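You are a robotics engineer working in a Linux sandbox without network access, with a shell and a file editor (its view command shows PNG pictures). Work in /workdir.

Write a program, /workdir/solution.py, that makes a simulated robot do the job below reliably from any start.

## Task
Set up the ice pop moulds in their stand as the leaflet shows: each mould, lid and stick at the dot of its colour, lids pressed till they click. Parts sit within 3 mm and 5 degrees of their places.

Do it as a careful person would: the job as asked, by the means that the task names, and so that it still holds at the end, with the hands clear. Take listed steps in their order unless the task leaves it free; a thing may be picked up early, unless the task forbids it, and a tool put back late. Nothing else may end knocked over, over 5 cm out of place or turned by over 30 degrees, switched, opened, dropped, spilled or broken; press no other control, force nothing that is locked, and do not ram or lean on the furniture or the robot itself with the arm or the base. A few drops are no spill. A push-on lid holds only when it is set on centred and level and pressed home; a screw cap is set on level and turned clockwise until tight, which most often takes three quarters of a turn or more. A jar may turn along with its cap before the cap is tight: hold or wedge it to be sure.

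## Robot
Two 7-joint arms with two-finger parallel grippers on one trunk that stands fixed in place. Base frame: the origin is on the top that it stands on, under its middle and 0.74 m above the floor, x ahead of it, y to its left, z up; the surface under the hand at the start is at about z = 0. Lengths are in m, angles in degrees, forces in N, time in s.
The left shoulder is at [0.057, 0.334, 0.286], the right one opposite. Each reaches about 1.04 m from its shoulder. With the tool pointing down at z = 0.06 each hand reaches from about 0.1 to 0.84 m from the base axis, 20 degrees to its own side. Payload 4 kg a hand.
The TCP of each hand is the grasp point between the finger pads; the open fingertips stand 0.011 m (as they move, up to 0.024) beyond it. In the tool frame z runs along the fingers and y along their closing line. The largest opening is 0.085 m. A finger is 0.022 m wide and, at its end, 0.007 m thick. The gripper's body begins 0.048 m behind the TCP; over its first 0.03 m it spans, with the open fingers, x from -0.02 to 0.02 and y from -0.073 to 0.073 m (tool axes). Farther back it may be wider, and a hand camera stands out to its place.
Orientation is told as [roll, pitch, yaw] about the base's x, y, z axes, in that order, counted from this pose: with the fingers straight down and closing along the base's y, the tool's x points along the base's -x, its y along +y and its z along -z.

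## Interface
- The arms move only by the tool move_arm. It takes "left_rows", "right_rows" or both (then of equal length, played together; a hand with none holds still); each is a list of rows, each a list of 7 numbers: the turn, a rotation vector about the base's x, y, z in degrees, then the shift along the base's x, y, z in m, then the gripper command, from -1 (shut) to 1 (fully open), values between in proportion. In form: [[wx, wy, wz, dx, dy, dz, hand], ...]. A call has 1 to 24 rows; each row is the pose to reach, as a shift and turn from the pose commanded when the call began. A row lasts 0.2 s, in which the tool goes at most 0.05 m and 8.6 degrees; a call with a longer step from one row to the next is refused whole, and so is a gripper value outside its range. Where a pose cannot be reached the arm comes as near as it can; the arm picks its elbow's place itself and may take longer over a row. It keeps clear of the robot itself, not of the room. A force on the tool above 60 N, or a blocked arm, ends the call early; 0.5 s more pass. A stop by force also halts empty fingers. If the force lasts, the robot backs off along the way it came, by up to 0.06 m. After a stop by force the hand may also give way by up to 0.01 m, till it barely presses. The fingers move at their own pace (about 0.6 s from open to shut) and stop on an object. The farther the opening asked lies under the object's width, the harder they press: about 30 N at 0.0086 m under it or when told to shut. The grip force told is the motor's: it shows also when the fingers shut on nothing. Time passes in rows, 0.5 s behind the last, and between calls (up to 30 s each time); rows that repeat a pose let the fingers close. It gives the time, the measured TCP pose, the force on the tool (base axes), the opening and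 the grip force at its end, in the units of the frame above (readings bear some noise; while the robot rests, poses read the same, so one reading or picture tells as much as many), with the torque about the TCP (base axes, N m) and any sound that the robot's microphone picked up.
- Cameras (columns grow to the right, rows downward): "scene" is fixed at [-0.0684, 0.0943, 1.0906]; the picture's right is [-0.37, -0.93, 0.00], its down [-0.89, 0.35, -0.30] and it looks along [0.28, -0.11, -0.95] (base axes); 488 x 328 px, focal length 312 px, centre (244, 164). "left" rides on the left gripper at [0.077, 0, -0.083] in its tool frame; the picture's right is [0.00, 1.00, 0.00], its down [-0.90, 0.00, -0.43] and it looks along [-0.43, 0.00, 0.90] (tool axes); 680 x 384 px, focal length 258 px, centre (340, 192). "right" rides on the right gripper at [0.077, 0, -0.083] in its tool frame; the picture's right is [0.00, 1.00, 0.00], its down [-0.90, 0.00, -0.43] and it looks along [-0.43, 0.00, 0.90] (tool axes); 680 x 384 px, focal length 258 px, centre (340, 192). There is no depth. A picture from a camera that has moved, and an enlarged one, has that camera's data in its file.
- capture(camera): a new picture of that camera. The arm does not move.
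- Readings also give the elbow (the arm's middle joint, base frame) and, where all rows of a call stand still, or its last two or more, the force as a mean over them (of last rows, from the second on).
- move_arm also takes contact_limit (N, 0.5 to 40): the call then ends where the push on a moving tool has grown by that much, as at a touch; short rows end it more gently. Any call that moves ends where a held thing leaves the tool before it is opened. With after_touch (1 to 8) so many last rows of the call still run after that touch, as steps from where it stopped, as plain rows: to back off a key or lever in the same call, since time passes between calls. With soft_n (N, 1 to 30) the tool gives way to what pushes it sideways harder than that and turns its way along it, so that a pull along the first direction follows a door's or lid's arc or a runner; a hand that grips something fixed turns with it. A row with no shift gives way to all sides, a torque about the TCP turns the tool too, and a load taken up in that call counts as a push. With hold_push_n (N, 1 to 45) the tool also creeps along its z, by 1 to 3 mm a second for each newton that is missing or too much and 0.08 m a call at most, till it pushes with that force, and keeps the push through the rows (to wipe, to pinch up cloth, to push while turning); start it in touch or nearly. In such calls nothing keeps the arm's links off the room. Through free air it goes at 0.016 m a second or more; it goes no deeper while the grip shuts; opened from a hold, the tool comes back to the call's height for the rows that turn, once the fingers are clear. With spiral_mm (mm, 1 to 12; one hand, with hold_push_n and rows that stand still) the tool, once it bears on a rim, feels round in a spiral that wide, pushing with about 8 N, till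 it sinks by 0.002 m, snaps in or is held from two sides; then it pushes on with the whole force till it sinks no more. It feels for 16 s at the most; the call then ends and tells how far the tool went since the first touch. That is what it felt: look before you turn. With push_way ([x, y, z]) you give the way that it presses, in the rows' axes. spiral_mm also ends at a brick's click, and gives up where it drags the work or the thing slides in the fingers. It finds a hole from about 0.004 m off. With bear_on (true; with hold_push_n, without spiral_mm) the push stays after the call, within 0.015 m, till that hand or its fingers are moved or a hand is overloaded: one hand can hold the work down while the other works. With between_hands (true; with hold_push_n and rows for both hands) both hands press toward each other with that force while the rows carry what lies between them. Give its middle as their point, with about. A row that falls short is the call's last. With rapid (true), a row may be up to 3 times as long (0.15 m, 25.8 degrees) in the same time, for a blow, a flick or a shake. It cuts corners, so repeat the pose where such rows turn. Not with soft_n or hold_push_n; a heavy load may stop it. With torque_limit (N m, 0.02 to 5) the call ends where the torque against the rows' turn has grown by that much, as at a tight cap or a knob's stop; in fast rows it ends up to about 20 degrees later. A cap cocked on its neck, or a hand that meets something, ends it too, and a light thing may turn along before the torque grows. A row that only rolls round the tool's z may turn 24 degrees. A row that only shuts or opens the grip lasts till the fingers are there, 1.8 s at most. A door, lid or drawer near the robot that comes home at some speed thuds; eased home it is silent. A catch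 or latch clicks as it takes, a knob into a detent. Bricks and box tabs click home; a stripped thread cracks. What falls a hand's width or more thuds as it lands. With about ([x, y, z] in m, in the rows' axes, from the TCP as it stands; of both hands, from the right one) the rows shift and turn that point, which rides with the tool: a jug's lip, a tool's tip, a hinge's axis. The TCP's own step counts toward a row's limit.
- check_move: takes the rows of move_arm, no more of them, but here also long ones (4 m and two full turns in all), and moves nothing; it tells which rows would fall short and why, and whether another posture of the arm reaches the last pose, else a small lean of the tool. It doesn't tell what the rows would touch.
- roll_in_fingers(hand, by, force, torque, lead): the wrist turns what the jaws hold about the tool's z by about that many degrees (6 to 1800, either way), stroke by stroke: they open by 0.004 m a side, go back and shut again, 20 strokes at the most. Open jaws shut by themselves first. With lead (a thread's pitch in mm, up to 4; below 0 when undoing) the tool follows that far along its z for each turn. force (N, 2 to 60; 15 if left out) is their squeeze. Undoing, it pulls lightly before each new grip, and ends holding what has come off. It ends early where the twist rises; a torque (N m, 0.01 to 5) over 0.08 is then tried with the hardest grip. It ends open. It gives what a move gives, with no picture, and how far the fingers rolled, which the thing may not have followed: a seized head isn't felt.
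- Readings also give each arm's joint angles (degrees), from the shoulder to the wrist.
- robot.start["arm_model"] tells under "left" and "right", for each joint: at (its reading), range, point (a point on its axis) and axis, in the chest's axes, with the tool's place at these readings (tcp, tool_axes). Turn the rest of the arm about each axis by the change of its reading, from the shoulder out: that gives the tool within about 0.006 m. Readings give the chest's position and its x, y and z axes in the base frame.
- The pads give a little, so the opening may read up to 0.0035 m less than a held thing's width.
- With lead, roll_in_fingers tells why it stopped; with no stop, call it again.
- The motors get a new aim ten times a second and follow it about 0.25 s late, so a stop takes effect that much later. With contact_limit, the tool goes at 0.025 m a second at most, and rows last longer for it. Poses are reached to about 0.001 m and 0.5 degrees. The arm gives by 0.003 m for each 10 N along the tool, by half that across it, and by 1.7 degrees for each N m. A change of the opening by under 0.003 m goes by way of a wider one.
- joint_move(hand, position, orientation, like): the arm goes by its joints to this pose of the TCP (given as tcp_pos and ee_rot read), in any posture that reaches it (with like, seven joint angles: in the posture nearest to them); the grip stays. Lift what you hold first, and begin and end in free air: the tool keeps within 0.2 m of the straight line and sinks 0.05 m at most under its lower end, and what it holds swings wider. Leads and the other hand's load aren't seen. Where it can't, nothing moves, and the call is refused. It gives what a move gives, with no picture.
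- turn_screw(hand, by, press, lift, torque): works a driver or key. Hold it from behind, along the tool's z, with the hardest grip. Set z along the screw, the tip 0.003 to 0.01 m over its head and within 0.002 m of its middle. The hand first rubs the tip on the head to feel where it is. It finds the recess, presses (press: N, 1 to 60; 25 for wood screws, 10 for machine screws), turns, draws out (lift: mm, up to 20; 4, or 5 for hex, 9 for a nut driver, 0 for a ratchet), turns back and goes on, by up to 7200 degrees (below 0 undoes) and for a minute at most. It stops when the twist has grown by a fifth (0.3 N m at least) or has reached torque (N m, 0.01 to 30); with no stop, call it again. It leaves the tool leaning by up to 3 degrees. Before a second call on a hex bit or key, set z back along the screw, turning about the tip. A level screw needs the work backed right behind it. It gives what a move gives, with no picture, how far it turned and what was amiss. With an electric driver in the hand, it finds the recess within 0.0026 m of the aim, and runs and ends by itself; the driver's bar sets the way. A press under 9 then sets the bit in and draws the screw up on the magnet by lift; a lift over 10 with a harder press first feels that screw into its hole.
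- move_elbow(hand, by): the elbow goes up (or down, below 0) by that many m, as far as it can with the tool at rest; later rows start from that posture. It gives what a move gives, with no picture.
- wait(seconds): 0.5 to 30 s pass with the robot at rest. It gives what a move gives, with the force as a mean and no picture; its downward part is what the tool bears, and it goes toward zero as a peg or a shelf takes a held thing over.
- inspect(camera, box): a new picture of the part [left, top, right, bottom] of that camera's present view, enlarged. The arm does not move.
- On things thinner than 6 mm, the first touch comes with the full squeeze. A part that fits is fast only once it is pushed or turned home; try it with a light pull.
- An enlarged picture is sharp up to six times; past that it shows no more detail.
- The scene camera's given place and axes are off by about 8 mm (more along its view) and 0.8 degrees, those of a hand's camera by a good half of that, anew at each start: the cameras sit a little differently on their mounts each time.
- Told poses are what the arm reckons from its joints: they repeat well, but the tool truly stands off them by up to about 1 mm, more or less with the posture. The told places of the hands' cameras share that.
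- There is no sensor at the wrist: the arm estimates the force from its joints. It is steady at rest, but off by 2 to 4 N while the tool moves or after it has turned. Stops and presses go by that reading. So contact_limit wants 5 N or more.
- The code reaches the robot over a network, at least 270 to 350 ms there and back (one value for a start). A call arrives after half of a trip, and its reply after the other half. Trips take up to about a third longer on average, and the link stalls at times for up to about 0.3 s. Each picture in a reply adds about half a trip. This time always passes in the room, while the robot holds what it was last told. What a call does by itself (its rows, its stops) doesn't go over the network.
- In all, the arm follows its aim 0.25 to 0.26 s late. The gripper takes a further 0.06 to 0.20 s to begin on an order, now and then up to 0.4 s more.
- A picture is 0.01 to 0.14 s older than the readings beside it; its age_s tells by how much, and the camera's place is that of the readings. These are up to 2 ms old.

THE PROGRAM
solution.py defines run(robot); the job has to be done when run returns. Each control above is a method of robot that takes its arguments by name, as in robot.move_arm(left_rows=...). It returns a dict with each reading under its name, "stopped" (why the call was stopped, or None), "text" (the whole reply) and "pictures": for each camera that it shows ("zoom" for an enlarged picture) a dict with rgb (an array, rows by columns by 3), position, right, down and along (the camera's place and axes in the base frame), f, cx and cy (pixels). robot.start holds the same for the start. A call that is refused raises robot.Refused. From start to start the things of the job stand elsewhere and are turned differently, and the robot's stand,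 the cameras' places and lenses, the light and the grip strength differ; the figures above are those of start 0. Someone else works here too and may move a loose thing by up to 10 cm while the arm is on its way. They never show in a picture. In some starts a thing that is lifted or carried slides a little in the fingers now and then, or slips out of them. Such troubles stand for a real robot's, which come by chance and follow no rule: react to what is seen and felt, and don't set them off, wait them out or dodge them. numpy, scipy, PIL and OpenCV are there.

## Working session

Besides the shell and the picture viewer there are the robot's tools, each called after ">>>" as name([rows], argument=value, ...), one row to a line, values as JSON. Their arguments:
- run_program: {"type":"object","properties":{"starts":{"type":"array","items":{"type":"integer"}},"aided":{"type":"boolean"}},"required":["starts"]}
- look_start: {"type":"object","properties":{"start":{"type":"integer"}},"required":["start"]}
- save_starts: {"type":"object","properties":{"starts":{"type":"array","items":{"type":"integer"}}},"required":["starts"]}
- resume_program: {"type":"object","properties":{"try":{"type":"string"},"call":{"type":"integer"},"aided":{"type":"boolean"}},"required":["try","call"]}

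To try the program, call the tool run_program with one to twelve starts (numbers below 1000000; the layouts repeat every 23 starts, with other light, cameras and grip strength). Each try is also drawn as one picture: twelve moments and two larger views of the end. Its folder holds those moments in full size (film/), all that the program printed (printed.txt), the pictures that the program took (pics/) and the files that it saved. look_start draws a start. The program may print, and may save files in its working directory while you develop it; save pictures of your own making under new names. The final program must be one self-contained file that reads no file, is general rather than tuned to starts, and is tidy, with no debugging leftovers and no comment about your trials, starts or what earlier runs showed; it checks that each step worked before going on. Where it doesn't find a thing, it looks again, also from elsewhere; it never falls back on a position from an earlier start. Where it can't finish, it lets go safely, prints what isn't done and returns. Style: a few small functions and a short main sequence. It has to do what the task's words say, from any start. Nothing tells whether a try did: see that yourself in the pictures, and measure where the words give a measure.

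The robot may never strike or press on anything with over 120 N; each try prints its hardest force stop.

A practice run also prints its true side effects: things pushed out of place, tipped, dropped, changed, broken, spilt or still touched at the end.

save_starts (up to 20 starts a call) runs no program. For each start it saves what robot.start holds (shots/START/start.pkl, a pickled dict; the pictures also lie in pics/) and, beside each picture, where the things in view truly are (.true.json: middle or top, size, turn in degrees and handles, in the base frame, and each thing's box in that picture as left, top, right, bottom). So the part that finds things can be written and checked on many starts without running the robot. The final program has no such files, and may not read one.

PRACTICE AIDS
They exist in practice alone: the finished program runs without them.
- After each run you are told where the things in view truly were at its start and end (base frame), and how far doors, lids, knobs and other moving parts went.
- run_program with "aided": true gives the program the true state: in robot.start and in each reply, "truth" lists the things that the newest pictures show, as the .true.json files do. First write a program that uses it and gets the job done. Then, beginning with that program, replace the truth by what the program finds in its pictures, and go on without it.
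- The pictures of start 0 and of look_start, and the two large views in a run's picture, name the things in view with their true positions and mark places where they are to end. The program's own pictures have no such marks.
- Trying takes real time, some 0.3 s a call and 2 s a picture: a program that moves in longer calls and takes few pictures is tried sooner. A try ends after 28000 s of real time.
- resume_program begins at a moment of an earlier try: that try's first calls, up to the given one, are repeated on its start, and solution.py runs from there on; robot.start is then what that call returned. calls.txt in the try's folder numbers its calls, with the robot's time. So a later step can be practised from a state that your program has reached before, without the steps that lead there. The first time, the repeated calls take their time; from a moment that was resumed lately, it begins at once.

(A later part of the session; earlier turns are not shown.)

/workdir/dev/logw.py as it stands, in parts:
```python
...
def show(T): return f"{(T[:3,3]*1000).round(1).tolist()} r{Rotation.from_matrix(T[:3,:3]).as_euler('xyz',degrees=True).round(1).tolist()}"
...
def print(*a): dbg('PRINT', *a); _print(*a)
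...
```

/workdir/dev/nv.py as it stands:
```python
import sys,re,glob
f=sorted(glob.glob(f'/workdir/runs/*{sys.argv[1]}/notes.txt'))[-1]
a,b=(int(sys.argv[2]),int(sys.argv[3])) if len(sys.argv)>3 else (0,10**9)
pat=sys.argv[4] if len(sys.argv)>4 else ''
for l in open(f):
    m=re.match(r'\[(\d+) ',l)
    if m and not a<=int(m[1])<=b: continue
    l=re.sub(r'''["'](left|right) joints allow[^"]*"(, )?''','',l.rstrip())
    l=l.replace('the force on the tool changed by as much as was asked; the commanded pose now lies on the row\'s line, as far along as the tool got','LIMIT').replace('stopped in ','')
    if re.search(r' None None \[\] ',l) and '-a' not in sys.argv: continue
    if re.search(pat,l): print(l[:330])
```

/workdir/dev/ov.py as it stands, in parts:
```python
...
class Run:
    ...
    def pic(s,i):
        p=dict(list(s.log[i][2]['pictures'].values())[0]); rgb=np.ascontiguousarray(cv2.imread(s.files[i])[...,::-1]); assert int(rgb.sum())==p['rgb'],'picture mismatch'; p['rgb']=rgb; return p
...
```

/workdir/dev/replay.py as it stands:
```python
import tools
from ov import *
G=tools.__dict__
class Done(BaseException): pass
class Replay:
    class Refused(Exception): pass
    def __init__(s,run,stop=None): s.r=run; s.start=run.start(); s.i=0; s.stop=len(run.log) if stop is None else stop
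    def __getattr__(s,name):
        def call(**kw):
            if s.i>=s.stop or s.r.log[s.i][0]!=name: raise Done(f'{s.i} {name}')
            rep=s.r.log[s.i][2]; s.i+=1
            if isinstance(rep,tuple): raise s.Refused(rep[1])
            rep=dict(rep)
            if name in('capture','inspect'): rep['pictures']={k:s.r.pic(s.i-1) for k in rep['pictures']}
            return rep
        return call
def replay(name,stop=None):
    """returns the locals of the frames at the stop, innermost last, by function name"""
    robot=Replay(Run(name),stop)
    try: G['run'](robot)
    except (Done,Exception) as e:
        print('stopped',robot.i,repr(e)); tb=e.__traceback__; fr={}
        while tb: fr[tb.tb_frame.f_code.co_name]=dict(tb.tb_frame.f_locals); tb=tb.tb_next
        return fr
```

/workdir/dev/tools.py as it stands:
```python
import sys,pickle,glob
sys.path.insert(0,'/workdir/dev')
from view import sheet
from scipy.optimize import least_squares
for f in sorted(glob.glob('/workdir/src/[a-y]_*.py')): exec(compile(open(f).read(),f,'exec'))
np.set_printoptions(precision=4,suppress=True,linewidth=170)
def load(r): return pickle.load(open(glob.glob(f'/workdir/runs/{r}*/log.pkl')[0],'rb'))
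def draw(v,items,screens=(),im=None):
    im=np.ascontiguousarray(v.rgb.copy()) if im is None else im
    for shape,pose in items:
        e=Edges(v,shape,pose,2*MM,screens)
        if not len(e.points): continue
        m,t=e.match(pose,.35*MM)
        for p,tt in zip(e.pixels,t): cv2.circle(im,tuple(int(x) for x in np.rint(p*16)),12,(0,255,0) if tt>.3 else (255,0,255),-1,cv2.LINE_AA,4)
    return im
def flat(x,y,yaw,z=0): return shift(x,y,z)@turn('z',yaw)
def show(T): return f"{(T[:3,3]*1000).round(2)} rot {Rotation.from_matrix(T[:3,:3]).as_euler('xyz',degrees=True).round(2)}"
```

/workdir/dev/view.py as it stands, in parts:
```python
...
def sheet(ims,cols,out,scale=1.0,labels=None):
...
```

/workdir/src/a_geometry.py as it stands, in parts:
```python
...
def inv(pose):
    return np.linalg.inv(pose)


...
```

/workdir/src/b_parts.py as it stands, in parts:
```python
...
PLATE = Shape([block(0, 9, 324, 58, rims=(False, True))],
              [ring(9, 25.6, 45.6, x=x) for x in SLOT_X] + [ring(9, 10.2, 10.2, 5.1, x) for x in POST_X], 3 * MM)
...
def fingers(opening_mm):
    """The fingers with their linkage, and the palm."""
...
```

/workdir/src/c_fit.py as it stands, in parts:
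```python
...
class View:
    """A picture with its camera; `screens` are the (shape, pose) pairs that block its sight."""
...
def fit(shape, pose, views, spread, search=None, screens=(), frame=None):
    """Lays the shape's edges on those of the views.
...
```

```bash
cd /workdir/dev; python3 nv.py 017_start7 0 5000 'DROP|PRINT|TRUE|RELAY|REFUSED|any_pose|thud|====|locate stand' | cut -c1-190 | awk '!(/no clear way/ && c++>3)' | head -150
```

```text
[34 t98] locate stand [271.2, -207.6, 0.0] r[0.0, 0.0, -92.7]
[34 t98] choose ==== plate right w58 o72 lean12 cost1.3 at [394.1, -148.6, 0.0] r[0.0, 0.0, -91.2]
[62 t155] choose ==== red mould right w50 o64 lean0 cost0.8 at [299.8, 6.9, 0.0] r[0.0, 0.0, -165.0]
[72 t174] DROP red mould [298.1, -17.7, 126.3] r[0.1, -0.3, -147.4]
[73 t176]     right None None ['heard: thud'] [0.2957, -0.015, 0.2212] F [0.5, 0.2, 0.8] w 0.0621
[74 t178] PRINT red mould: it is not between the fingers
[101 t239] any_pose 4 0.86 paint 1.00 tilt 87 low 0.3
[101 t239] examine    TRUE [324.0, 13.0, 13.0] tilt 87 yaw 55.0 got [323.0, 11.0, 13.0]
[101 t239] PRINT red mould: no hand can get at it
[101 t239] choose ==== orange mould left w29 o43 lean0 cost3.3 at [81.5, -77.7, 0.0] r[0.0, 0.0, -141.9]
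[125 t284] choose ==== yellow mould left w50 o64 lean12 cost2.2 at [272.4, 204.9, 0.0] r[0.0, 0.0, -18.0]
[145 t321] choose ==== green mould left w50 o64 lean12 cost1.9 at [226.6, 125.3, 0.0] r[0.0, 0.0, 143.9]
[165 t356] choose ==== blue mould left w50 o64 lean0 cost1.6 at [302.1, 91.7, 0.0] r[0.0, 0.0, -5.9]
[176 t380] DROP blue mould [142.3, -255.7, 228.3] r[-2.8, -11.0, -79.4]
[177 t381]     left None None ['heard: thud'] [0.1195, -0.2159, 0.318] F [1.0, -1.4, -0.5] w 0.0621
[178 t383] PRINT blue mould: it is not between the fingers
[204 t453] any_pose 3 0.85 paint 0.99 tilt 86 low 1.6
[204 t453] examine    TRUE [68.0, -245.0, 13.0] tilt 87 yaw 143.0 got [67.0, -246.0, 14.0]
[214 t473] any_pose 3 0.90 paint 1.00 tilt 43 low 0.9
[214 t473] examine    TRUE None got [156.0, -240.0, 15.0]
[214 t473] choose ==== blue mould right w50 o64 lean50 cost12.9 at [100.8, -271.4, 11.4] r[-6.2, -86.1, -31.2] RELAY [664.4, -466.4, 1.0] r[0.0, 0.0, -97.3]
[227 t504] PRINT blue mould: there is no clear way for the right hand
[248 t578] choose ==== blue mould left w50 o64 lean50 cost14.0 at [101.7, -270.9, 11.2] r[-0.9, -86.9, -36.6] RELAY [585.5, -412.2, 1.0] r[0.0, 0.0, 142.2]
[251 t590] PRINT blue mould: there is no clear way for the left hand
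[267 t635] choose ==== blue mould right w50 o64 lean50 cost14.7 at [101.7, -270.9, 11.2] r[-0.9, -86.9, -36.6] RELAY [664.4, -466.4, 1.0] r[0.0, 0.0, -97.3]
[268 t642] PRINT blue mould: there is no clear way for the right hand
[282 t682] choose ==== blue mould left w50 o64 lean50 cost14.6 at [101.7, -270.9, 11.2] r[-0.9, -86.9, -36.6] RELAY [253.9, 86.4, 1.0] r[0.0, 0.0, -15.0]
[285 t695] PRINT blue mould: there is no clear way for the left hand
[301 t739] choose ==== blue mould left w50 o64 lean50 cost16.0 at [101.7, -270.9, 11.2] r[-0.9, -86.9, -36.6] RELAY [585.5, -412.2, 1.0] r[0.0, 0.0, 142.2]
[320 t799] choose ==== blue mould right w50 o64 lean50 cost16.2 at [101.7, -270.9, 11.2] r[-0.9, -86.9, -36.6] RELAY [664.4, -466.4, 1.0] r[0.0, 0.0, -97.3]
[335 t847] choose ==== blue mould right w50 o64 lean50 cost16.4 at [101.7, -270.9, 11.2] r[-0.9, -86.9, -36.6] RELAY [253.9, 86.4, 1.0] r[0.0, 0.0, -15.0]
[350 t894] choose ==== blue mould left w50 o64 lean50 cost16.6 at [101.7, -270.9, 11.2] r[-0.9, -86.9, -36.6] RELAY [253.9, 86.4, 1.0] r[0.0, 0.0, -15.0]
[369 t950] choose ==== blue mould left w50 o64 lean50 cost18.0 at [101.7, -270.9, 11.2] r[-0.9, -86.9, -36.6] RELAY [585.5, -412.2, 1.0] r[0.0, 0.0, 142.2]
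[374 t972] choose ==== purple mould right w29 o43 lean12 cost2.5 at [157.5, 60.3, 0.0] r[0.0, 0.0, -82.6]
[386 t994] DROP purple mould [264.5, -52.2, 127.0] r[1.2, -0.3, -85.8]
[388 t998] PRINT purple mould: it is not between the fingers
[412 t1060] any_pose 3 0.87 paint 1.00 tilt 86 low 1.0
[412 t1060] examine    TRUE [97.0, -47.0, 13.0] tilt 87 yaw -62.0 got [96.0, -49.0, 14.0]
[412 t1060] PRINT purple mould: no hand can get at it
[412 t1060] choose ==== red mould right w50 o64 lean50 cost7.1 at [298.5, -22.8, 11.3] r[-11.8, 87.0, 42.9] RELAY [553.1, 260.5, 1.0] r[0.0, 0.0, 39.5]
[447 t1128] any_pose 4 0.91 paint 0.88 tilt 0 low -0.3
[447 t1128] examine    TRUE [553.0, 263.0, 42.0] tilt 0 yaw 40.0 got [553.0, 261.0, 42.0]
[447 t1128] choose ==== red mould left w50 o64 lean0 cost1.3 at [553.3, 261.0, -0.2] r[-0.0, 0.2, 39.8]
[468 t1169] choose ==== blue mould left w50 o64 lean50 cost13.2 at [101.7, -270.9, 11.2] r[-0.9, -86.9, -36.6] RELAY [585.5, -412.2, 1.0] r[0.0, 0.0, 142.2]
[483 t1216] choose ==== blue mould right w50 o64 lean50 cost13.5 at [101.7, -270.9, 11.2] r[-0.9, -86.9, -36.6] RELAY [664.4, -466.4, 1.0] r[0.0, 0.0, -97.3]
[517 t1311] choose ==== blue mould left w50 o64 lean50 cost14.2 at [100.6, -269.8, 11.1] r[-0.8, -87.0, -36.7] RELAY [253.9, 86.4, 1.0] r[0.0, 0.0, -15.0]
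[536 t1368] choose ==== blue mould right w50 o64 lean50 cost14.8 at [100.6, -269.8, 11.1] r[-0.8, -87.0, -36.7] RELAY [664.4, -466.4, 1.0] r[0.0, 0.0, -97.3]
[551 t1416] choose ==== blue mould left w50 o64 lean50 cost15.6 at [100.6, -269.8, 11.1] r[-0.8, -87.0, -36.7] RELAY [585.5, -412.2, 1.0] r[0.0, 0.0, 142.2]
[570 t1475] choose ==== blue mould right w50 o64 lean50 cost16.3 at [100.6, -269.8, 11.1] r[-0.8, -87.0, -36.7] RELAY [664.4, -466.4, 1.0] r[0.0, 0.0, -97.3]
[585 t1522] choose ==== blue mould left w50 o64 lean50 cost16.2 at [100.6, -269.8, 11.1] r[-0.8, -87.0, -36.7] RELAY [253.9, 86.4, 1.0] r[0.0, 0.0, -15.0]
[604 t1584] choose ==== blue mould right w50 o64 lean50 cost16.4 at [100.6, -269.8, 11.1] r[-0.8, -87.0, -36.7] RELAY [253.9, 86.4, 1.0] r[0.0, 0.0, -15.0]
[619 t1635] choose ==== blue mould left w50 o64 lean50 cost17.6 at [100.6, -269.8, 11.1] r[-0.8, -87.0, -36.7] RELAY [585.5, -412.2, 1.0] r[0.0, 0.0, 142.2]
[638 t1694] choose ==== blue mould right w50 o64 lean50 cost18.3 at [100.6, -269.8, 11.1] r[-0.8, -87.0, -36.7] RELAY [664.4, -466.4, 1.0] r[0.0, 0.0, -97.3]
[641 t1711] PRINT purple mould: no hand can get at it
[653 t1744] PRINT purple mould: no hand can get at it
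[653 t1744] choose ==== red lid right w14 o28 lean12 cost1.0 at [242.5, -474.4, 0.0] r[0.0, 0.0, 85.3]
[679 t1786] choose ==== orange lid right w14 o28 lean0 cost0.7 at [273.0, -568.5, 0.0] r[0.0, 0.0, -157.9]
[691 t1809] DROP orange lid [291.1, -153.9, 130.5] r[-0.2, 0.2, -95.6]
[693 t1812] PRINT orange lid: it is not between the fingers
[720 t1876] any_pose 4 0.74 paint 1.00 tilt 16 low 91.5
[720 t1876] examine    TRUE [291.0, -160.0, 104.0] tilt 16 yaw 79.0 got [290.0, -162.0, 105.0]
[720 t1876] choose ==== orange lid right w50 o64 lean20 cost3.2 at [290.4, -158.6, 94.8] r[2.6, -15.9, 78.7]
[739 t1909] PRINT orange lid: its place doesn't show clearly
[757 t1953] choose ==== orange lid left w50 o64 lean40 cost3.7 at [291.1, -158.1, 94.1] r[2.5, -15.7, 78.8]
[784 t1998] PRINT orange lid: its place doesn't show clearly
[802 t2050] choose ==== orange lid left w50 o64 lean20 cost4.5 at [292.0, -158.3, 93.9] r[2.3, -14.9, 78.7]
[820 t2077] PRINT orange lid: its place doesn't show clearly
[838 t2121] choose ==== orange lid right w50 o64 lean0 cost5.5 at [292.3, -158.3, 93.4] r[2.4, -15.0, 78.4]
[861 t2167] PRINT orange lid: it doesn't go in
[880 t2224] choose ==== orange lid right w50 o64 lean20 cost7.2 at [291.4, -159.0, 93.3] r[2.5, -14.7, 77.9]
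[898 t2272] PRINT orange lid: its place doesn't show clearly
[916 t2317] choose ==== orange lid left w50 o64 lean40 cost7.7 at [291.0, -159.1, 94.0] r[2.4, -14.5, 78.3]
[943 t2382] PRINT orange lid: its place doesn't show clearly
[961 t2435] choose ==== orange lid left w50 o64 lean20 cost8.6 at [293.2, -159.1, 93.7] r[2.4, -14.6, 78.2]
[982 t2486] PRINT orange lid: its place doesn't show clearly
[1000 t2530] choose ==== orange lid right w29 o43 lean0 cost9.4 at [291.8, -158.7, 93.7] r[2.3, -15.1, 78.6]
[1009 t2574] PRINT orange lid: it is not between the fingers
[1037 t2635] any_pose 4 0.88 paint 1.00 tilt 15 low 91.1
[1037 t2635] examine    TRUE [291.0, -161.0, 104.0] tilt 15 yaw 78.0 got [291.0, -162.0, 105.0]
[1037 t2635] choose ==== orange lid left w29 o43 lean0 cost9.8 at [290.6, -159.6, 94.1] r[2.4, -14.5, 77.9]
[1046 t2678] PRINT orange lid: it is not between the fingers
[1049 t2683] choose ==== yellow lid right w50 o64 lean70 cost6.9 at [158.7, -232.9, 7.2] r[0.2, -42.7, 72.4] RELAY [663.6, -473.1, 6.7] r[0.0, -38.0, -97.3]
[1082 t2751] any_pose 3 0.91 paint 1.00 tilt 0 low 0.2
[1082 t2751] examine    TRUE None got [663.0, -479.0, 11.0]
[1082 t2751] choose ==== yellow lid right w14 o28 lean0 cost0.7 at [662.5, -478.7, 0.3] r[-0.3, 0.0, -97.0]
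[1103 t2792] PRINT yellow lid: the right hand was held up
[1139 t2880] any_pose 4 0.87 paint 1.00 tilt 15 low 91.1
[1139 t2880] examine    TRUE [291.0, -161.0, 104.0] tilt 15 yaw 80.0 got [290.0, -162.0, 105.0]
[1139 t2880] choose ==== yellow lid right w24 o38 lean0 cost3.2 at [663.2, -478.4, 0.5] r[-0.2, -0.0, -97.0]
[1163 t2936] PRINT yellow lid: it doesn't go in
[1185 t2999] choose ==== yellow lid right w24 o38 lean0 cost4.3 at [662.9, -478.2, 0.0] r[-0.2, -0.0, -97.5]
[1207 t3044] PRINT yellow lid: the right hand was held up
[1229 t3104] choose ==== yellow lid right w24 o38 lean35 cost6.2 at [663.3, -477.0, 0.6] r[-0.2, -0.1, -97.5]
[1258 t3161] PRINT yellow lid: the right hand was held up
[1280 t3223] choose ==== yellow lid right w14 o28 lean0 cost7.3 at [663.6, -477.4, -0.4] r[-0.2, 0.1, -97.7] RELAY [398.8, 234.5, 1.0] r[0.0, 0.0, -104.0]
[1315 t3304] any_pose 4 0.95 paint 1.00 tilt 0 low -0.2
[1315 t3304] examine    TRUE None got [399.0, 233.0, 11.0]
[1315 t3304] choose ==== yellow lid left w24 o38 lean0 cost3.0 at [398.9, 233.4, -0.1] r[-0.2, -0.1, -103.9]
[1336 t3342] PRINT yellow lid: the left hand was held up
[1358 t3392] choose ==== yellow lid left w24 o38 lean12 cost4.3 at [399.0, 233.3, 0.0] r[-0.2, -0.1, -103.8]
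[1379 t3436] PRINT yellow lid: the left hand was held up
[1401 t3498] choose ==== yellow lid left w24 o38 lean24 cost5.8 at [399.0, 233.1, 0.5] r[-0.1, -0.2, -103.7]
[1427 t3541] PRINT yellow lid: the left hand was held up
[1449 t3596] choose ==== yellow lid left w14 o28 lean0 cost5.6 at [399.4, 233.3, 0.1] r[-0.1, -0.2, -103.8] RELAY [398.8, 234.5, 1.0] r[0.0, 0.0, -104.0]
[1477 t3657] any_pose 4 0.75 paint 0.99 tilt 0 low -0.6
[1477 t3657] examine    TRUE None got [398.0, 234.0, 11.0]
[1477 t3657] choose ==== green lid right w14 o28 lean0 cost1.3 at [357.6, -495.9, 0.0] r[0.0, 0.0, -5.5]
[1490 t3685] DROP green lid [362.6, -402.5, 127.8] r[0.1, -0.4, 21.5]
[1491 t3686]     right None None ['heard: thud'] [0.3255, -0.3681, 0.1629] F [1.6, 0.1, 0.3] w 0.0259
[1492 t3688] PRINT green lid: it is not between the fingers
[1519 t3750] any_pose 4 0.93 paint 0.98 tilt 0 low 0.6
[1519 t3750] examine    TRUE None got [362.0, -403.0, 12.0]
[1519 t3750] choose ==== green lid right w14 o28 lean0 cost2.6 at [361.4, -403.0, 0.7] r[0.1, 0.3, 21.5]
[1541 t3794] choose ==== orange lid right w50 o64 lean20 cost2.3 at [290.6, -159.4, 94.0] r[-1.9, 14.8, -99.8]
[1560 t3822] PRINT orange lid: its place doesn't show clearly
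[1578 t3866] choose ==== orange lid left w50 o64 lean40 cost3.8 at [289.5, -158.5, 93.5] r[-1.0, 15.3, -94.1]
[1600 t3907] PRINT orange lid: its place doesn't show clearly
[1618 t3961] choose ==== orange lid right w50 o64 lean10 cost4.9 at [290.6, -158.8, 93.4] r[-0.5, 15.3, -94.3]
[1645 t4010] PRINT orange lid: its place doesn't show clearly
[1663 t4070] locate stand [249.3, -205.2, 0.0] r[0.0, 0.0, -113.0]
[1663 t4070] choose ==== orange lid left w50 o64 lean0 cost5.5 at [288.0, -159.2, 93.6] r[-0.6, 15.8, -94.6]
[1687 t4115] choose ==== yellow lid right w14 o28 lean0 cost1.1 at [397.8, 234.2, -0.5] r[-0.4, 0.0, -104.1]
[1712 t4160] choose ==== red stick right w14 o28 lean0 cost0.7 at [519.8, -515.9, 5.0] r[0.0, 0.0, 118.2]
[1731 t4192] choose ==== orange stick right w6 o20 lean0 cost0.3 at [484.5, -450.9, 5.0] r[0.0, 0.0, 117.6]
[1741 t4210] DROP orange stick [479.9, -397.2, 131.0] r[0.2, -1.1, 112.4]
[1743 t4213] PRINT orange stick: it is not between the fingers
[1772 t4274] any_pose 4 0.85 paint 1.00 tilt 87 low 0.3
[1772 t4274] examine    TRUE [527.0, -346.0, 4.0] tilt 87 yaw -119.0 got [526.0, -348.0, 4.0]
[1772 t4274] PRINT orange stick: no hand can get at it
[1772 t4274] choose ==== yellow stick right w6 o20 lean0 cost0.6 at [536.1, -544.0, 5.0] r[0.0, 0.0, 118.2]
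[1791 t4312] choose ==== green stick right w6 o20 lean0 cost0.6 at [449.9, -385.6, 5.0] r[0.0, 0.0, 118.9]
[1810 t4348] PRINT orange stick: no hand can get at it
[1822 t4386] PRINT orange stick: no hand can get at it
[1824 t4394] PRINT Not in place: blue mould, purple mould, blue lid, purple lid, orange stick, blue stick, purple stick
```

View /workdir/runs/017_start7/film.png

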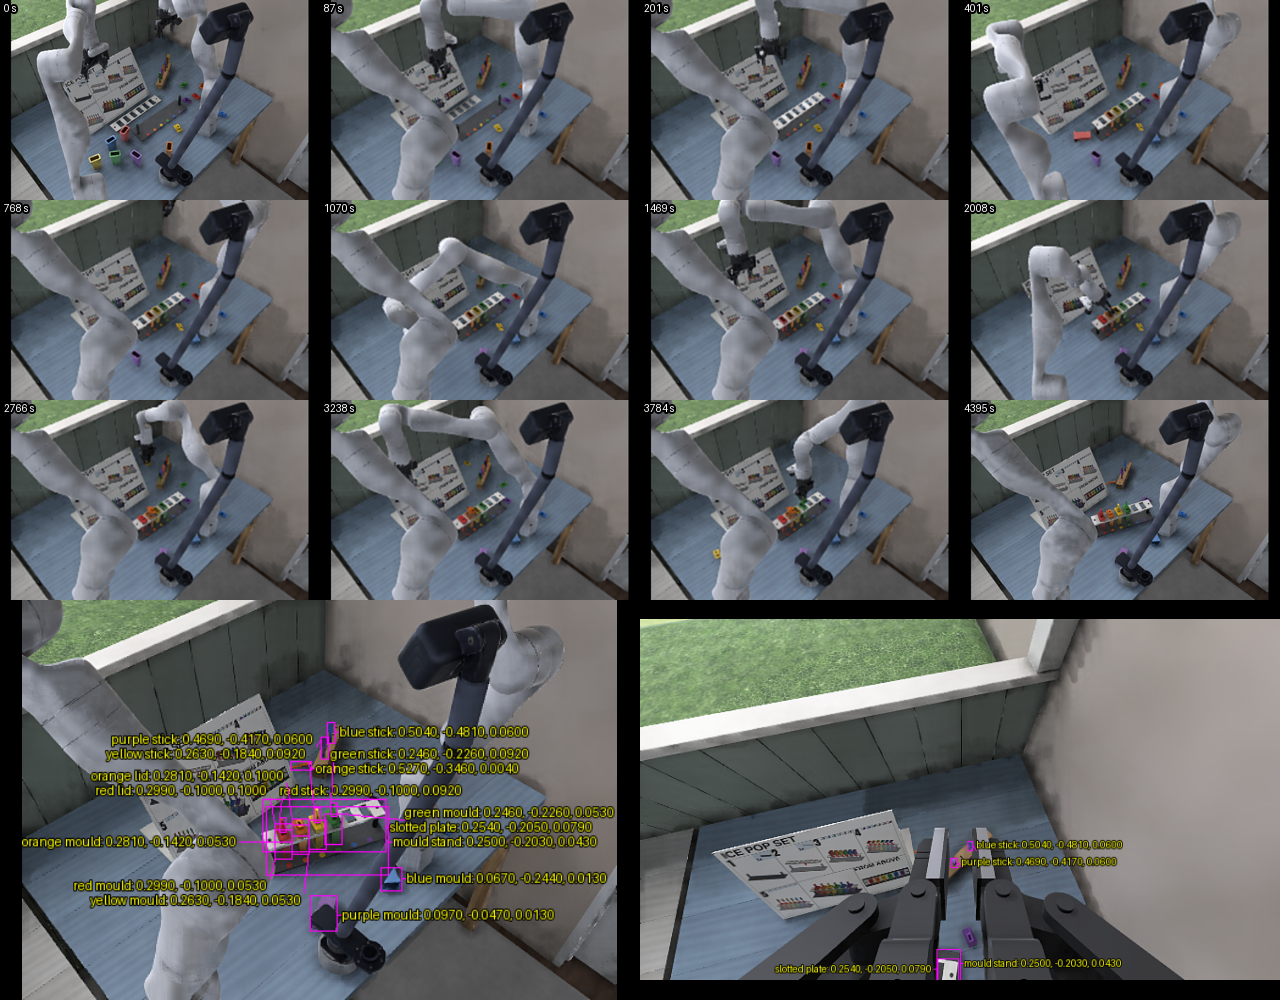

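```bash
cd /workdir/dev; python3 nv.py 017_start7 1618 1665 '' | cut -c1-220 | awk '!(/fit MOULD|fit LID/ && c++>14)' | head -60; echo; python3 nv.py 017_start19 34 75 '' | cut -c1-200 | head -60
```

```text
[1618 t3961] review v4 missing []
[1618 t3961] choose ==== orange lid right w50 o64 lean10 cost4.9 at [290.6, -158.8, 93.4] r[-0.5, 15.3, -94.3]
[1624 t3978] fit LID v1 0.92 d[0.6, -2.6, 0.5] r[0.1, 0.4, -0.3]
[1625 t3982]     right 8.0 None [] [0.2882, -0.162, 0.1159] F [-2.0, -0.3, 1.2] w 0.064
[1626 t3982] fit LID v1 0.97 d[-0.1, 0.1, -0.2] r[-0.1, 0.1, 0.0]
[1631 t3998] fit other v1 0.83 d[1.2, -2.6, 0.8] r[-0.2, -0.2, -0.1]
[1632 t3998] fit LID v1 0.99 d[0.3, 0.0, 0.0] r[0.8, -0.2, 0.7]
[1632 t3998] measure_load [-1.3, -0.0, 22.5] r[-179.1, -10.1, -0.7] q[29.0, 8.0, -2.0, 133.0, -15.0, 34.0, 68.0]
[1632 t3998] fit MOULD v1 0.91 d[-0.5, 0.5, 0.1] r[-0.0, -0.0, 0.2]
[1633 t4001]     right 8.0 None [] [0.2791, -0.1394, 0.1228] F [0.9, -2.0, 2.1] w 0.0505
[1634 t4001] fit LID v1 0.99 d[-0.1, 0.0, -0.0] r[0.8, 0.1, 0.7]
[1634 t4001] measure_load [-1.3, -0.0, 22.6] r[-179.1, -10.2, -0.7] q[32.0, 12.0, -0.0, 137.0, -18.0, 25.0, 70.0]
[1634 t4001] fit MOULD v2 0.96 d[0.1, -0.1, -0.2] r[-0.0, -0.0, -0.0]
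[1635 t4002]     right 8.0 None [] [0.2791, -0.1396, 0.1227] F [0.8, -0.4, -0.8] w 0.0505
[1636 t4002] fit LID v1 0.99 d[0.0, 0.0, 0.0] r[0.8, -0.0, 0.6]
[1636 t4002] measure_load [-1.3, -0.0, 22.5] r[-179.1, -10.1, -0.6] q[32.0, 12.0, -1.0, 137.0, -18.0, 25.0, 70.0]
[1636 t4002] fit MOULD v3 0.99 d[0.1, -0.1, -0.4] r[-0.0, -0.1, 0.0]
[1637 t4004]     right 8.0 None [] [0.2795, -0.1403, 0.1226] F [-0.2, -0.2, -0.1] w 0.0505
[1638 t4004] fit LID v1 0.99 d[-0.0, 0.0, -0.0] r[0.8, 0.0, 0.7]
[1638 t4004] measure_load [-1.3, -0.0, 22.6] r[-179.1, -10.2, -0.7] q[32.0, 12.0, -0.0, 137.0, -18.0, 25.0, 70.0]
[1639 t4006]     right 8.0 None [] [0.2783, -0.1404, 0.1213] F [-0.8, 1.1, -1.0] w 0.0505
[1640 t4006] fit LID v1 0.99 d[0.0, 0.0, 0.0] r[0.8, 0.0, 0.6]
[1640 t4006] measure_load [-1.3, -0.0, 22.5] r[-179.1, -10.2, -0.6] q[32.0, 12.0, -0.0, 137.0, -18.0, 25.0, 70.0]
[1641 t4008]     right 8.0 None [] [0.279, -0.1395, 0.1223] F [0.7, 0.2, 0.2] w 0.0505
[1642 t4009]     right 8.0 row 1 (right hand): LIMIT [] [0.2798, -0.139, 0.1158] F [0.7, -0.6, 0.1] w 0.0505
[1644 t4010] fit other v1 0.80 d[-0.1, 0.4, 0.1] r[0.2, 0.1, 0.0]
[1645 t4010] fit LID v1 0.99 d[0.0, 0.0, 0.0] r[0.8, -0.0, 0.6]
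[1645 t4010] measure_load [-1.3, -0.0, 22.5] r[-179.1, -10.1, -0.6] q[32.0, 8.0, 0.0, 133.0, -15.0, 34.0, 67.0]
[1645 t4010] fit MOULD v1 0.14 d[-0.6, 0.1, 0.1] r[0.0, -0.0, -0.3]
[1645 t4010] fit MOULD v1 0.34 d[-2.3, 2.6, 0.1] r[0.0, 0.0, 0.3]
[1645 t4010] fit MOULD v1 0.40 d[-7.0, -6.8, -0.0] r[0.0, 0.0, 0.3]
[1645 t4010] PRINT orange lid: its place doesn't show clearly
[1648 t4023] fit LID v1 0.98 d[-0.2, -0.0, -0.2] r[0.8, -0.6, 1.3]
[1648 t4023] measure_load [-1.5, 0.0, 22.7] r[-179.0, -9.6, -1.3] q[30.0, 8.0, 0.0, 130.0, -9.0, 41.0, -118.0]
[1649 t4027]     right 8.0 row 3 (right hand): LIMIT [] [0.2902, -0.1623, 0.118] F [1.8, -2.1, 1.2] w 0.0508
[1663 t4070] locate stand [249.3, -205.2, 0.0] r[0.0, 0.0, -113.0]
[1663 t4070] review v4 missing []
[1663 t4070] choose ==== orange lid left w50 o64 lean0 cost5.5 at [288.0, -159.2, 93.6] r[-0.6, 15.8, -94.6]

[34 t96] fit other v1 0.31 d[1.4, -6.2, 3.7] r[0.2, 0.2, -1.0]
[34 t96] fit other v1 0.52 d[1.5, -6.2, 4.7] r[-0.9, 0.1, -0.3]
[34 t96] fit other v1 0.53 d[1.5, -6.2, -2.3] r[-0.9, 0.1, -0.3]
[34 t96] fit other v1 0.83 d[0.6, -3.4, 5.4] r[-0.0, 0.2, 0.0]
[34 t96] fit other v1 0.83 d[0.6, -3.4, -1.6] r[-0.0, 0.2, 0.0]
[34 t96] fit other v1 0.48 d[0.7, -3.5, -4.8] r[-0.1, 0.3, -0.1]
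[34 t96] fit other v1 0.50 d[-5.0, -2.7, 3.5] r[0.6, -0.6, 0.6]
[34 t96] fit other v1 0.83 d[-6.4, -3.4, -1.6] r[-0.0, 0.2, 0.0]
[34 t96] fit other v1 0.35 d[-3.4, -11.5, -2.3] r[-0.0, 0.4, 0.3]
[34 t96] fit_pads [3.4, -0.6, 1.9] r[-0.2, -0.0, -0.0] 0.83
[34 t96] locate leaflet [483.3, 189.1, 0.0] r[0.0, 0.0, -85.1]
[34 t96] locate plate [360.9, 175.4, 0.0] r[0.0, 0.0, 93.9]
[34 t96] locate stand [214.6, 170.9, 0.0] r[0.0, 0.0, -82.2]
[34 t96] calibrate [-0.0, -3.4, -1.1] r[0.0, -0.1, 0.7]
[34 t96] calibrate [3.3, -1.1, 2.1] r[-0.5, 0.0, -0.1]
[34 t96] locate block [428.3, -162.3, 0.0] r[0.0, 0.0, -83.5]
[34 t96] locate red mould [301.0, 402.8, 0.0] r[0.0, 0.0, -24.2]
[34 t96] locate orange mould [227.2, 441.6, 0.0] r[0.0, 0.0, 43.8]
[34 t96] locate yellow mould [413.3, 557.5, 0.0] r[0.0, 0.0, 11.0]
[34 t96] locate green mould [268.2, 551.4, 0.0] r[0.0, 0.0, -62.1]
[34 t96] locate blue mould [331.7, 488.2, 0.0] r[0.0, 0.0, 7.4]
[34 t96] locate purple mould [168.0, 627.8, 0.0] r[0.0, 0.0, 97.0]
[34 t96] locate red lid [108.7, -86.2, 0.0] r[0.0, 0.0, -6.1]
[34 t96] locate orange lid [309.0, -242.3, 0.0] r[0.0, 0.0, -136.8]
[34 t96] locate yellow lid [193.1, -43.7, 0.0] r[0.0, 0.0, 92.2]
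[34 t96] locate green lid [191.3, -117.1, 0.0] r[0.0, 0.0, 100.8]
[34 t96] locate blue lid [298.9, -138.6, 0.0] r[0.0, 0.0, -70.8]
[34 t96] locate purple lid [311.6, -61.4, 0.0] r[0.0, 0.0, 117.2]
[34 t96] locate red stick [435.0, -218.8, 5.0] r[0.0, 0.0, -83.3]
[34 t96] locate orange stick [425.8, -145.2, 5.0] r[0.0, 0.0, -83.2]
[34 t96] locate yellow stick [438.8, -253.0, 5.0] r[0.0, 0.0, -84.0]
[34 t96] locate green stick [418.0, -71.6, 5.0] r[0.0, 0.0, -83.2]
[34 t96] locate blue stick [430.4, -181.7, 5.0] r[0.0, 0.0, -83.1]
[34 t96] locate purple stick [421.9, -108.4, 5.0] r[0.0, 0.0, -83.6]
[34 t96] choose ==== plate left w58 o72 lean12 cost1.4 at [360.9, 175.4, 0.0] r[0.0, 0.0, 93.9]
[41 t129] fit PLATE v1 0.97 d[0.1, -0.2, -0.6] r[0.0, 0.0, -0.1]
[42 t133]     left 8.0 None [] [0.3601, 0.174, 0.0233] F [-0.3, -1.1, -0.1] w 0.0724
[43 t133] fit PLATE v1 0.99 d[0.2, -0.2, -0.0] r[0.0, -0.1, 0.0]
[54 t148] fit other v2 0.85 d[-0.4, 0.1, 0.0] r[-0.2, -0.0, 0.1]
[59 t155] fit PLATE v1 0.40 d[0.8, -0.5, -1.1] r[-0.0, -0.2, -0.7]
[59 t155] fit PLATE v1 0.26 d[-1.4, -0.3, -0.5] r[-0.2, 3.0, -0.5]
[59 t155] fit PLATE v1 0.25 d[0.0, -0.4, -0.6] r[-0.2, -5.0, -0.5]
[59 t155] fit PLATE v1 0.38 d[-7.8, 0.1, 1.5] r[-0.2, 5.6, -0.0]
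[59 t155] fit PLATE v1 0.32 d[6.1, -0.6, 5.9] r[-0.1, 1.1, -0.3]
[59 t155] fit PLATE v1 0.33 d[3.8, 0.4, -0.7] r[0.1, 4.1, 0.2]
[59 t155] fit PLATE v1 0.32 d[-1.5, -0.3, 3.0] r[0.1, 1.5, -0.2]
[59 t155] fit PLATE v1 0.29 d[0.5, -0.0, -9.8] r[-0.0, 1.5, -0.2]
[59 t155] fit PLATE v1 0.50 d[2.5, 0.0, 4.4] r[0.2, 1.9, 0.0]
[59 t155] fit PLATE v1 0.26 d[5.1, -0.3, -11.4] r[-0.2, -1.7, -0.2]
[68 t167] fit other v2 0.89 d[-0.1, -0.0, -0.0] r[-0.1, -0.0, -0.0]
[72 t173] fit PLATE v1 0.41 d[0.1, -0.4, -0.9] r[-0.0, -0.4, -0.9]
[72 t173] fit PLATE v1 0.50 d[-2.1, -1.0, 0.4] r[-0.2, 1.8, -0.9]
[72 t173] fit PLATE v1 0.48 d[-2.4, 0.4, -1.2] r[0.1, -2.6, -0.3]
[72 t173] fit PLATE v1 0.45 d[0.1, -0.4, -0.7] r[0.1, 5.2, -0.2]
[72 t173] fit PLATE v1 0.28 d[1.1, -0.2, 8.2] r[-0.0, 0.7, -0.2]
[72 t173] fit PLATE v1 0.28 d[-0.3, -0.2, 5.9] r[-0.0, 4.9, -0.1]
[72 t173] fit PLATE v1 0.23 d[-7.3, 0.3, 4.6] r[0.2, 1.5, 0.2]
[72 t173] fit PLATE v1 0.36 d[4.0, 0.2, -2.0] r[0.2, 6.1, 0.0]
[72 t173] fit PLATE v1 0.00 d[-7.6, -0.0, 5.1] r[-0.0, 1.9, 0.0]
[72 t173] fit PLATE v1 0.21 d[3.7, 0.4, -5.7] r[-0.0, -1.4, -0.1]
```

```bash
cd /workdir/dev; python3 nv.py 017_start19 72 135 '' | cut -c1-200 | grep -v 'fit PLATE v1 0.[0-5]' | head -30; python3 ov.py 017_start19 "[59,72]" 2 1.0
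```

```text
[72 t173] PRINT plate: it doesn't show clearly in the fingers
[77 t183]     left 8.0 row 3 (left hand): LIMIT [] [0.3601, 0.174, 0.0229] F [0.2, -0.2, 1.5] w 0.0585
[92 t219] review v4 missing []
[92 t219] choose ==== plate right w58 o72 lean0 cost2.4 at [361.3, 175.8, -0.6] r[0.1, -0.1, 93.9]
[100 t239] fit PLATE v1 0.96 d[-3.1, 1.5, -0.2] r[-0.0, 0.1, -1.5]
[101 t242]     right 8.0 None [] [0.3603, 0.1733, 0.0207] F [0.9, -1.1, 0.6] w 0.0721
[102 t242] fit PLATE v1 0.99 d[-0.2, -0.1, 0.1] r[0.0, 0.1, 0.0]
[113 t255] fit other v2 0.78 d[0.7, -0.4, -0.2] r[0.0, 0.1, 0.1]
[118 t262] fit PLATE v1 0.95 d[-3.1, -0.1, -0.0] r[-0.9, 5.0, -0.8]
[118 t262] measure_load [-3.5, 0.1, 21.7] r[179.1, -4.9, 0.8] q[71.0, 38.0, -2.0, 84.0, 1.0, 58.0, 25.0]
[119 t264]     right 8.0 None [] [0.2199, 0.1731, 0.1127] F [-0.6, 1.3, -0.5] w 0.0585
[120 t264] fit PLATE v1 0.98 d[0.1, -0.1, 0.0] r[-0.9, -0.0, -0.8]
[120 t264] measure_load [-3.4, 0.1, 21.7] r[179.1, -4.9, 0.8] q[68.0, 38.0, -4.0, 90.0, -1.0, 48.0, 28.0]
[121 t266]     right 8.0 None [] [0.219, 0.1736, 0.1123] F [0.3, 0.3, -0.9] w 0.0585
[122 t266] fit PLATE v1 0.97 d[-0.0, -0.1, -0.0] r[-0.9, 0.0, -0.8]
[122 t266] measure_load [-3.4, 0.1, 21.7] r[179.1, -4.9, 0.8] q[67.0, 38.0, -4.0, 90.0, -1.0, 47.0, 28.0]
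[123 t268]     right 8.0 row 2 (right hand): LIMIT [] [0.2185, 0.174, 0.0952] F [-0.3, 0.8, 2.7] w 0.0585
[126 t271] fit PLATE v1 0.89 d[0.8, 0.0, -0.5] r[-0.0, 0.1, 0.0]
[126 t271] fit PLATE v1 0.89 d[0.9, 0.0, -0.5] r[-0.0, 0.1, 0.0]
[126 t271] choose ==== red mould left w29 o43 lean24 cost2.5 at [301.0, 402.8, 0.0] r[0.0, 0.0, -24.2]
[132 t284] fit MOULD v1 0.99 d[1.3, -0.0, 0.5] r[0.1, 0.0, 0.6]
[133 t287]     left 8.0 None [] [0.3032, 0.4072, 0.1012] F [-1.0, 0.4, 0.1] w 0.0435
[134 t287] fit MOULD v1 0.97 d[0.2, -0.4, -0.3] r[-0.2, -0.2, -0.0]
```

View /workdir/dev/a.png

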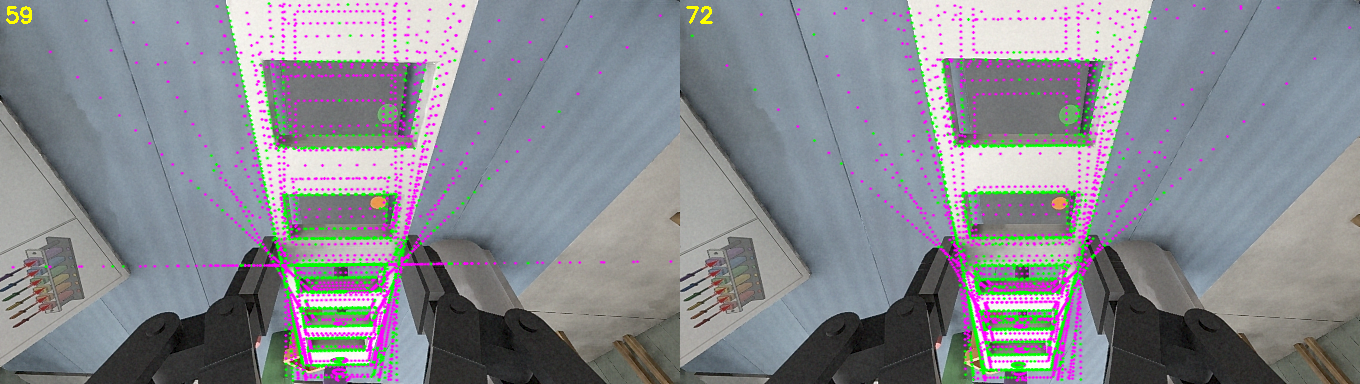

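```bash
cd /workdir/dev; cat > x4.py <<'E'
from replay import *
r=Run('017_start19')
F=[f for f in r.d['fits'] if f[0]==59]
v=View(r.pic(58)); v.camera=F[0][4]; v.screens=[(fingers(58),v.tool)]
print(r.log[57][2]['left_opening'])
out=[]
for f in F:
    p=f[2]
    for k in range(3): p,s=fit(PLATE,p,[v],[3,3,3,4,4,4])
    out.append((s,p)); print(round(s,2),show(inv(v.tool)@p))
s,p=max(out,key=lambda o:o[0])
sheet([v.rgb,draw(v,[(PLATE,p)])],2,'a.png',1.0)
E
python3 x4.py
```

```text
0.0588
0.46 [ 1.52 -1.06 26.8 ] rot [-179.96  -11.01 -179.44]
0.97 [ 5.61  0.01 22.58] rot [ 178.28  -15.1  -177.96]
0.97 [ 5.61  0.01 22.58] rot [ 178.28  -15.1  -177.96]
0.38 [ 9.95  0.3  21.34] rot [ 179.04   -9.65 -179.91]
0.32 [-2.26 -0.88 19.88] rot [ 179.67  -28.92 -179.45]
0.33 [-3.32  0.72 24.25] rot [-179.53   -0.14  179.31]
0.3 [ 6.61 -0.56 17.94] rot [ 179.98  -38.35 -179.47]
0.31 [-4.12  0.04 33.73] rot [ 178.83   11.93 -179.36]
0.5 [ 3.46 -0.   18.67] rot [-179.67  -48.76  179.71]
0.24 [-12.24  -0.41  32.11] rot [ 178.62   24.85 -179.5 ]
```

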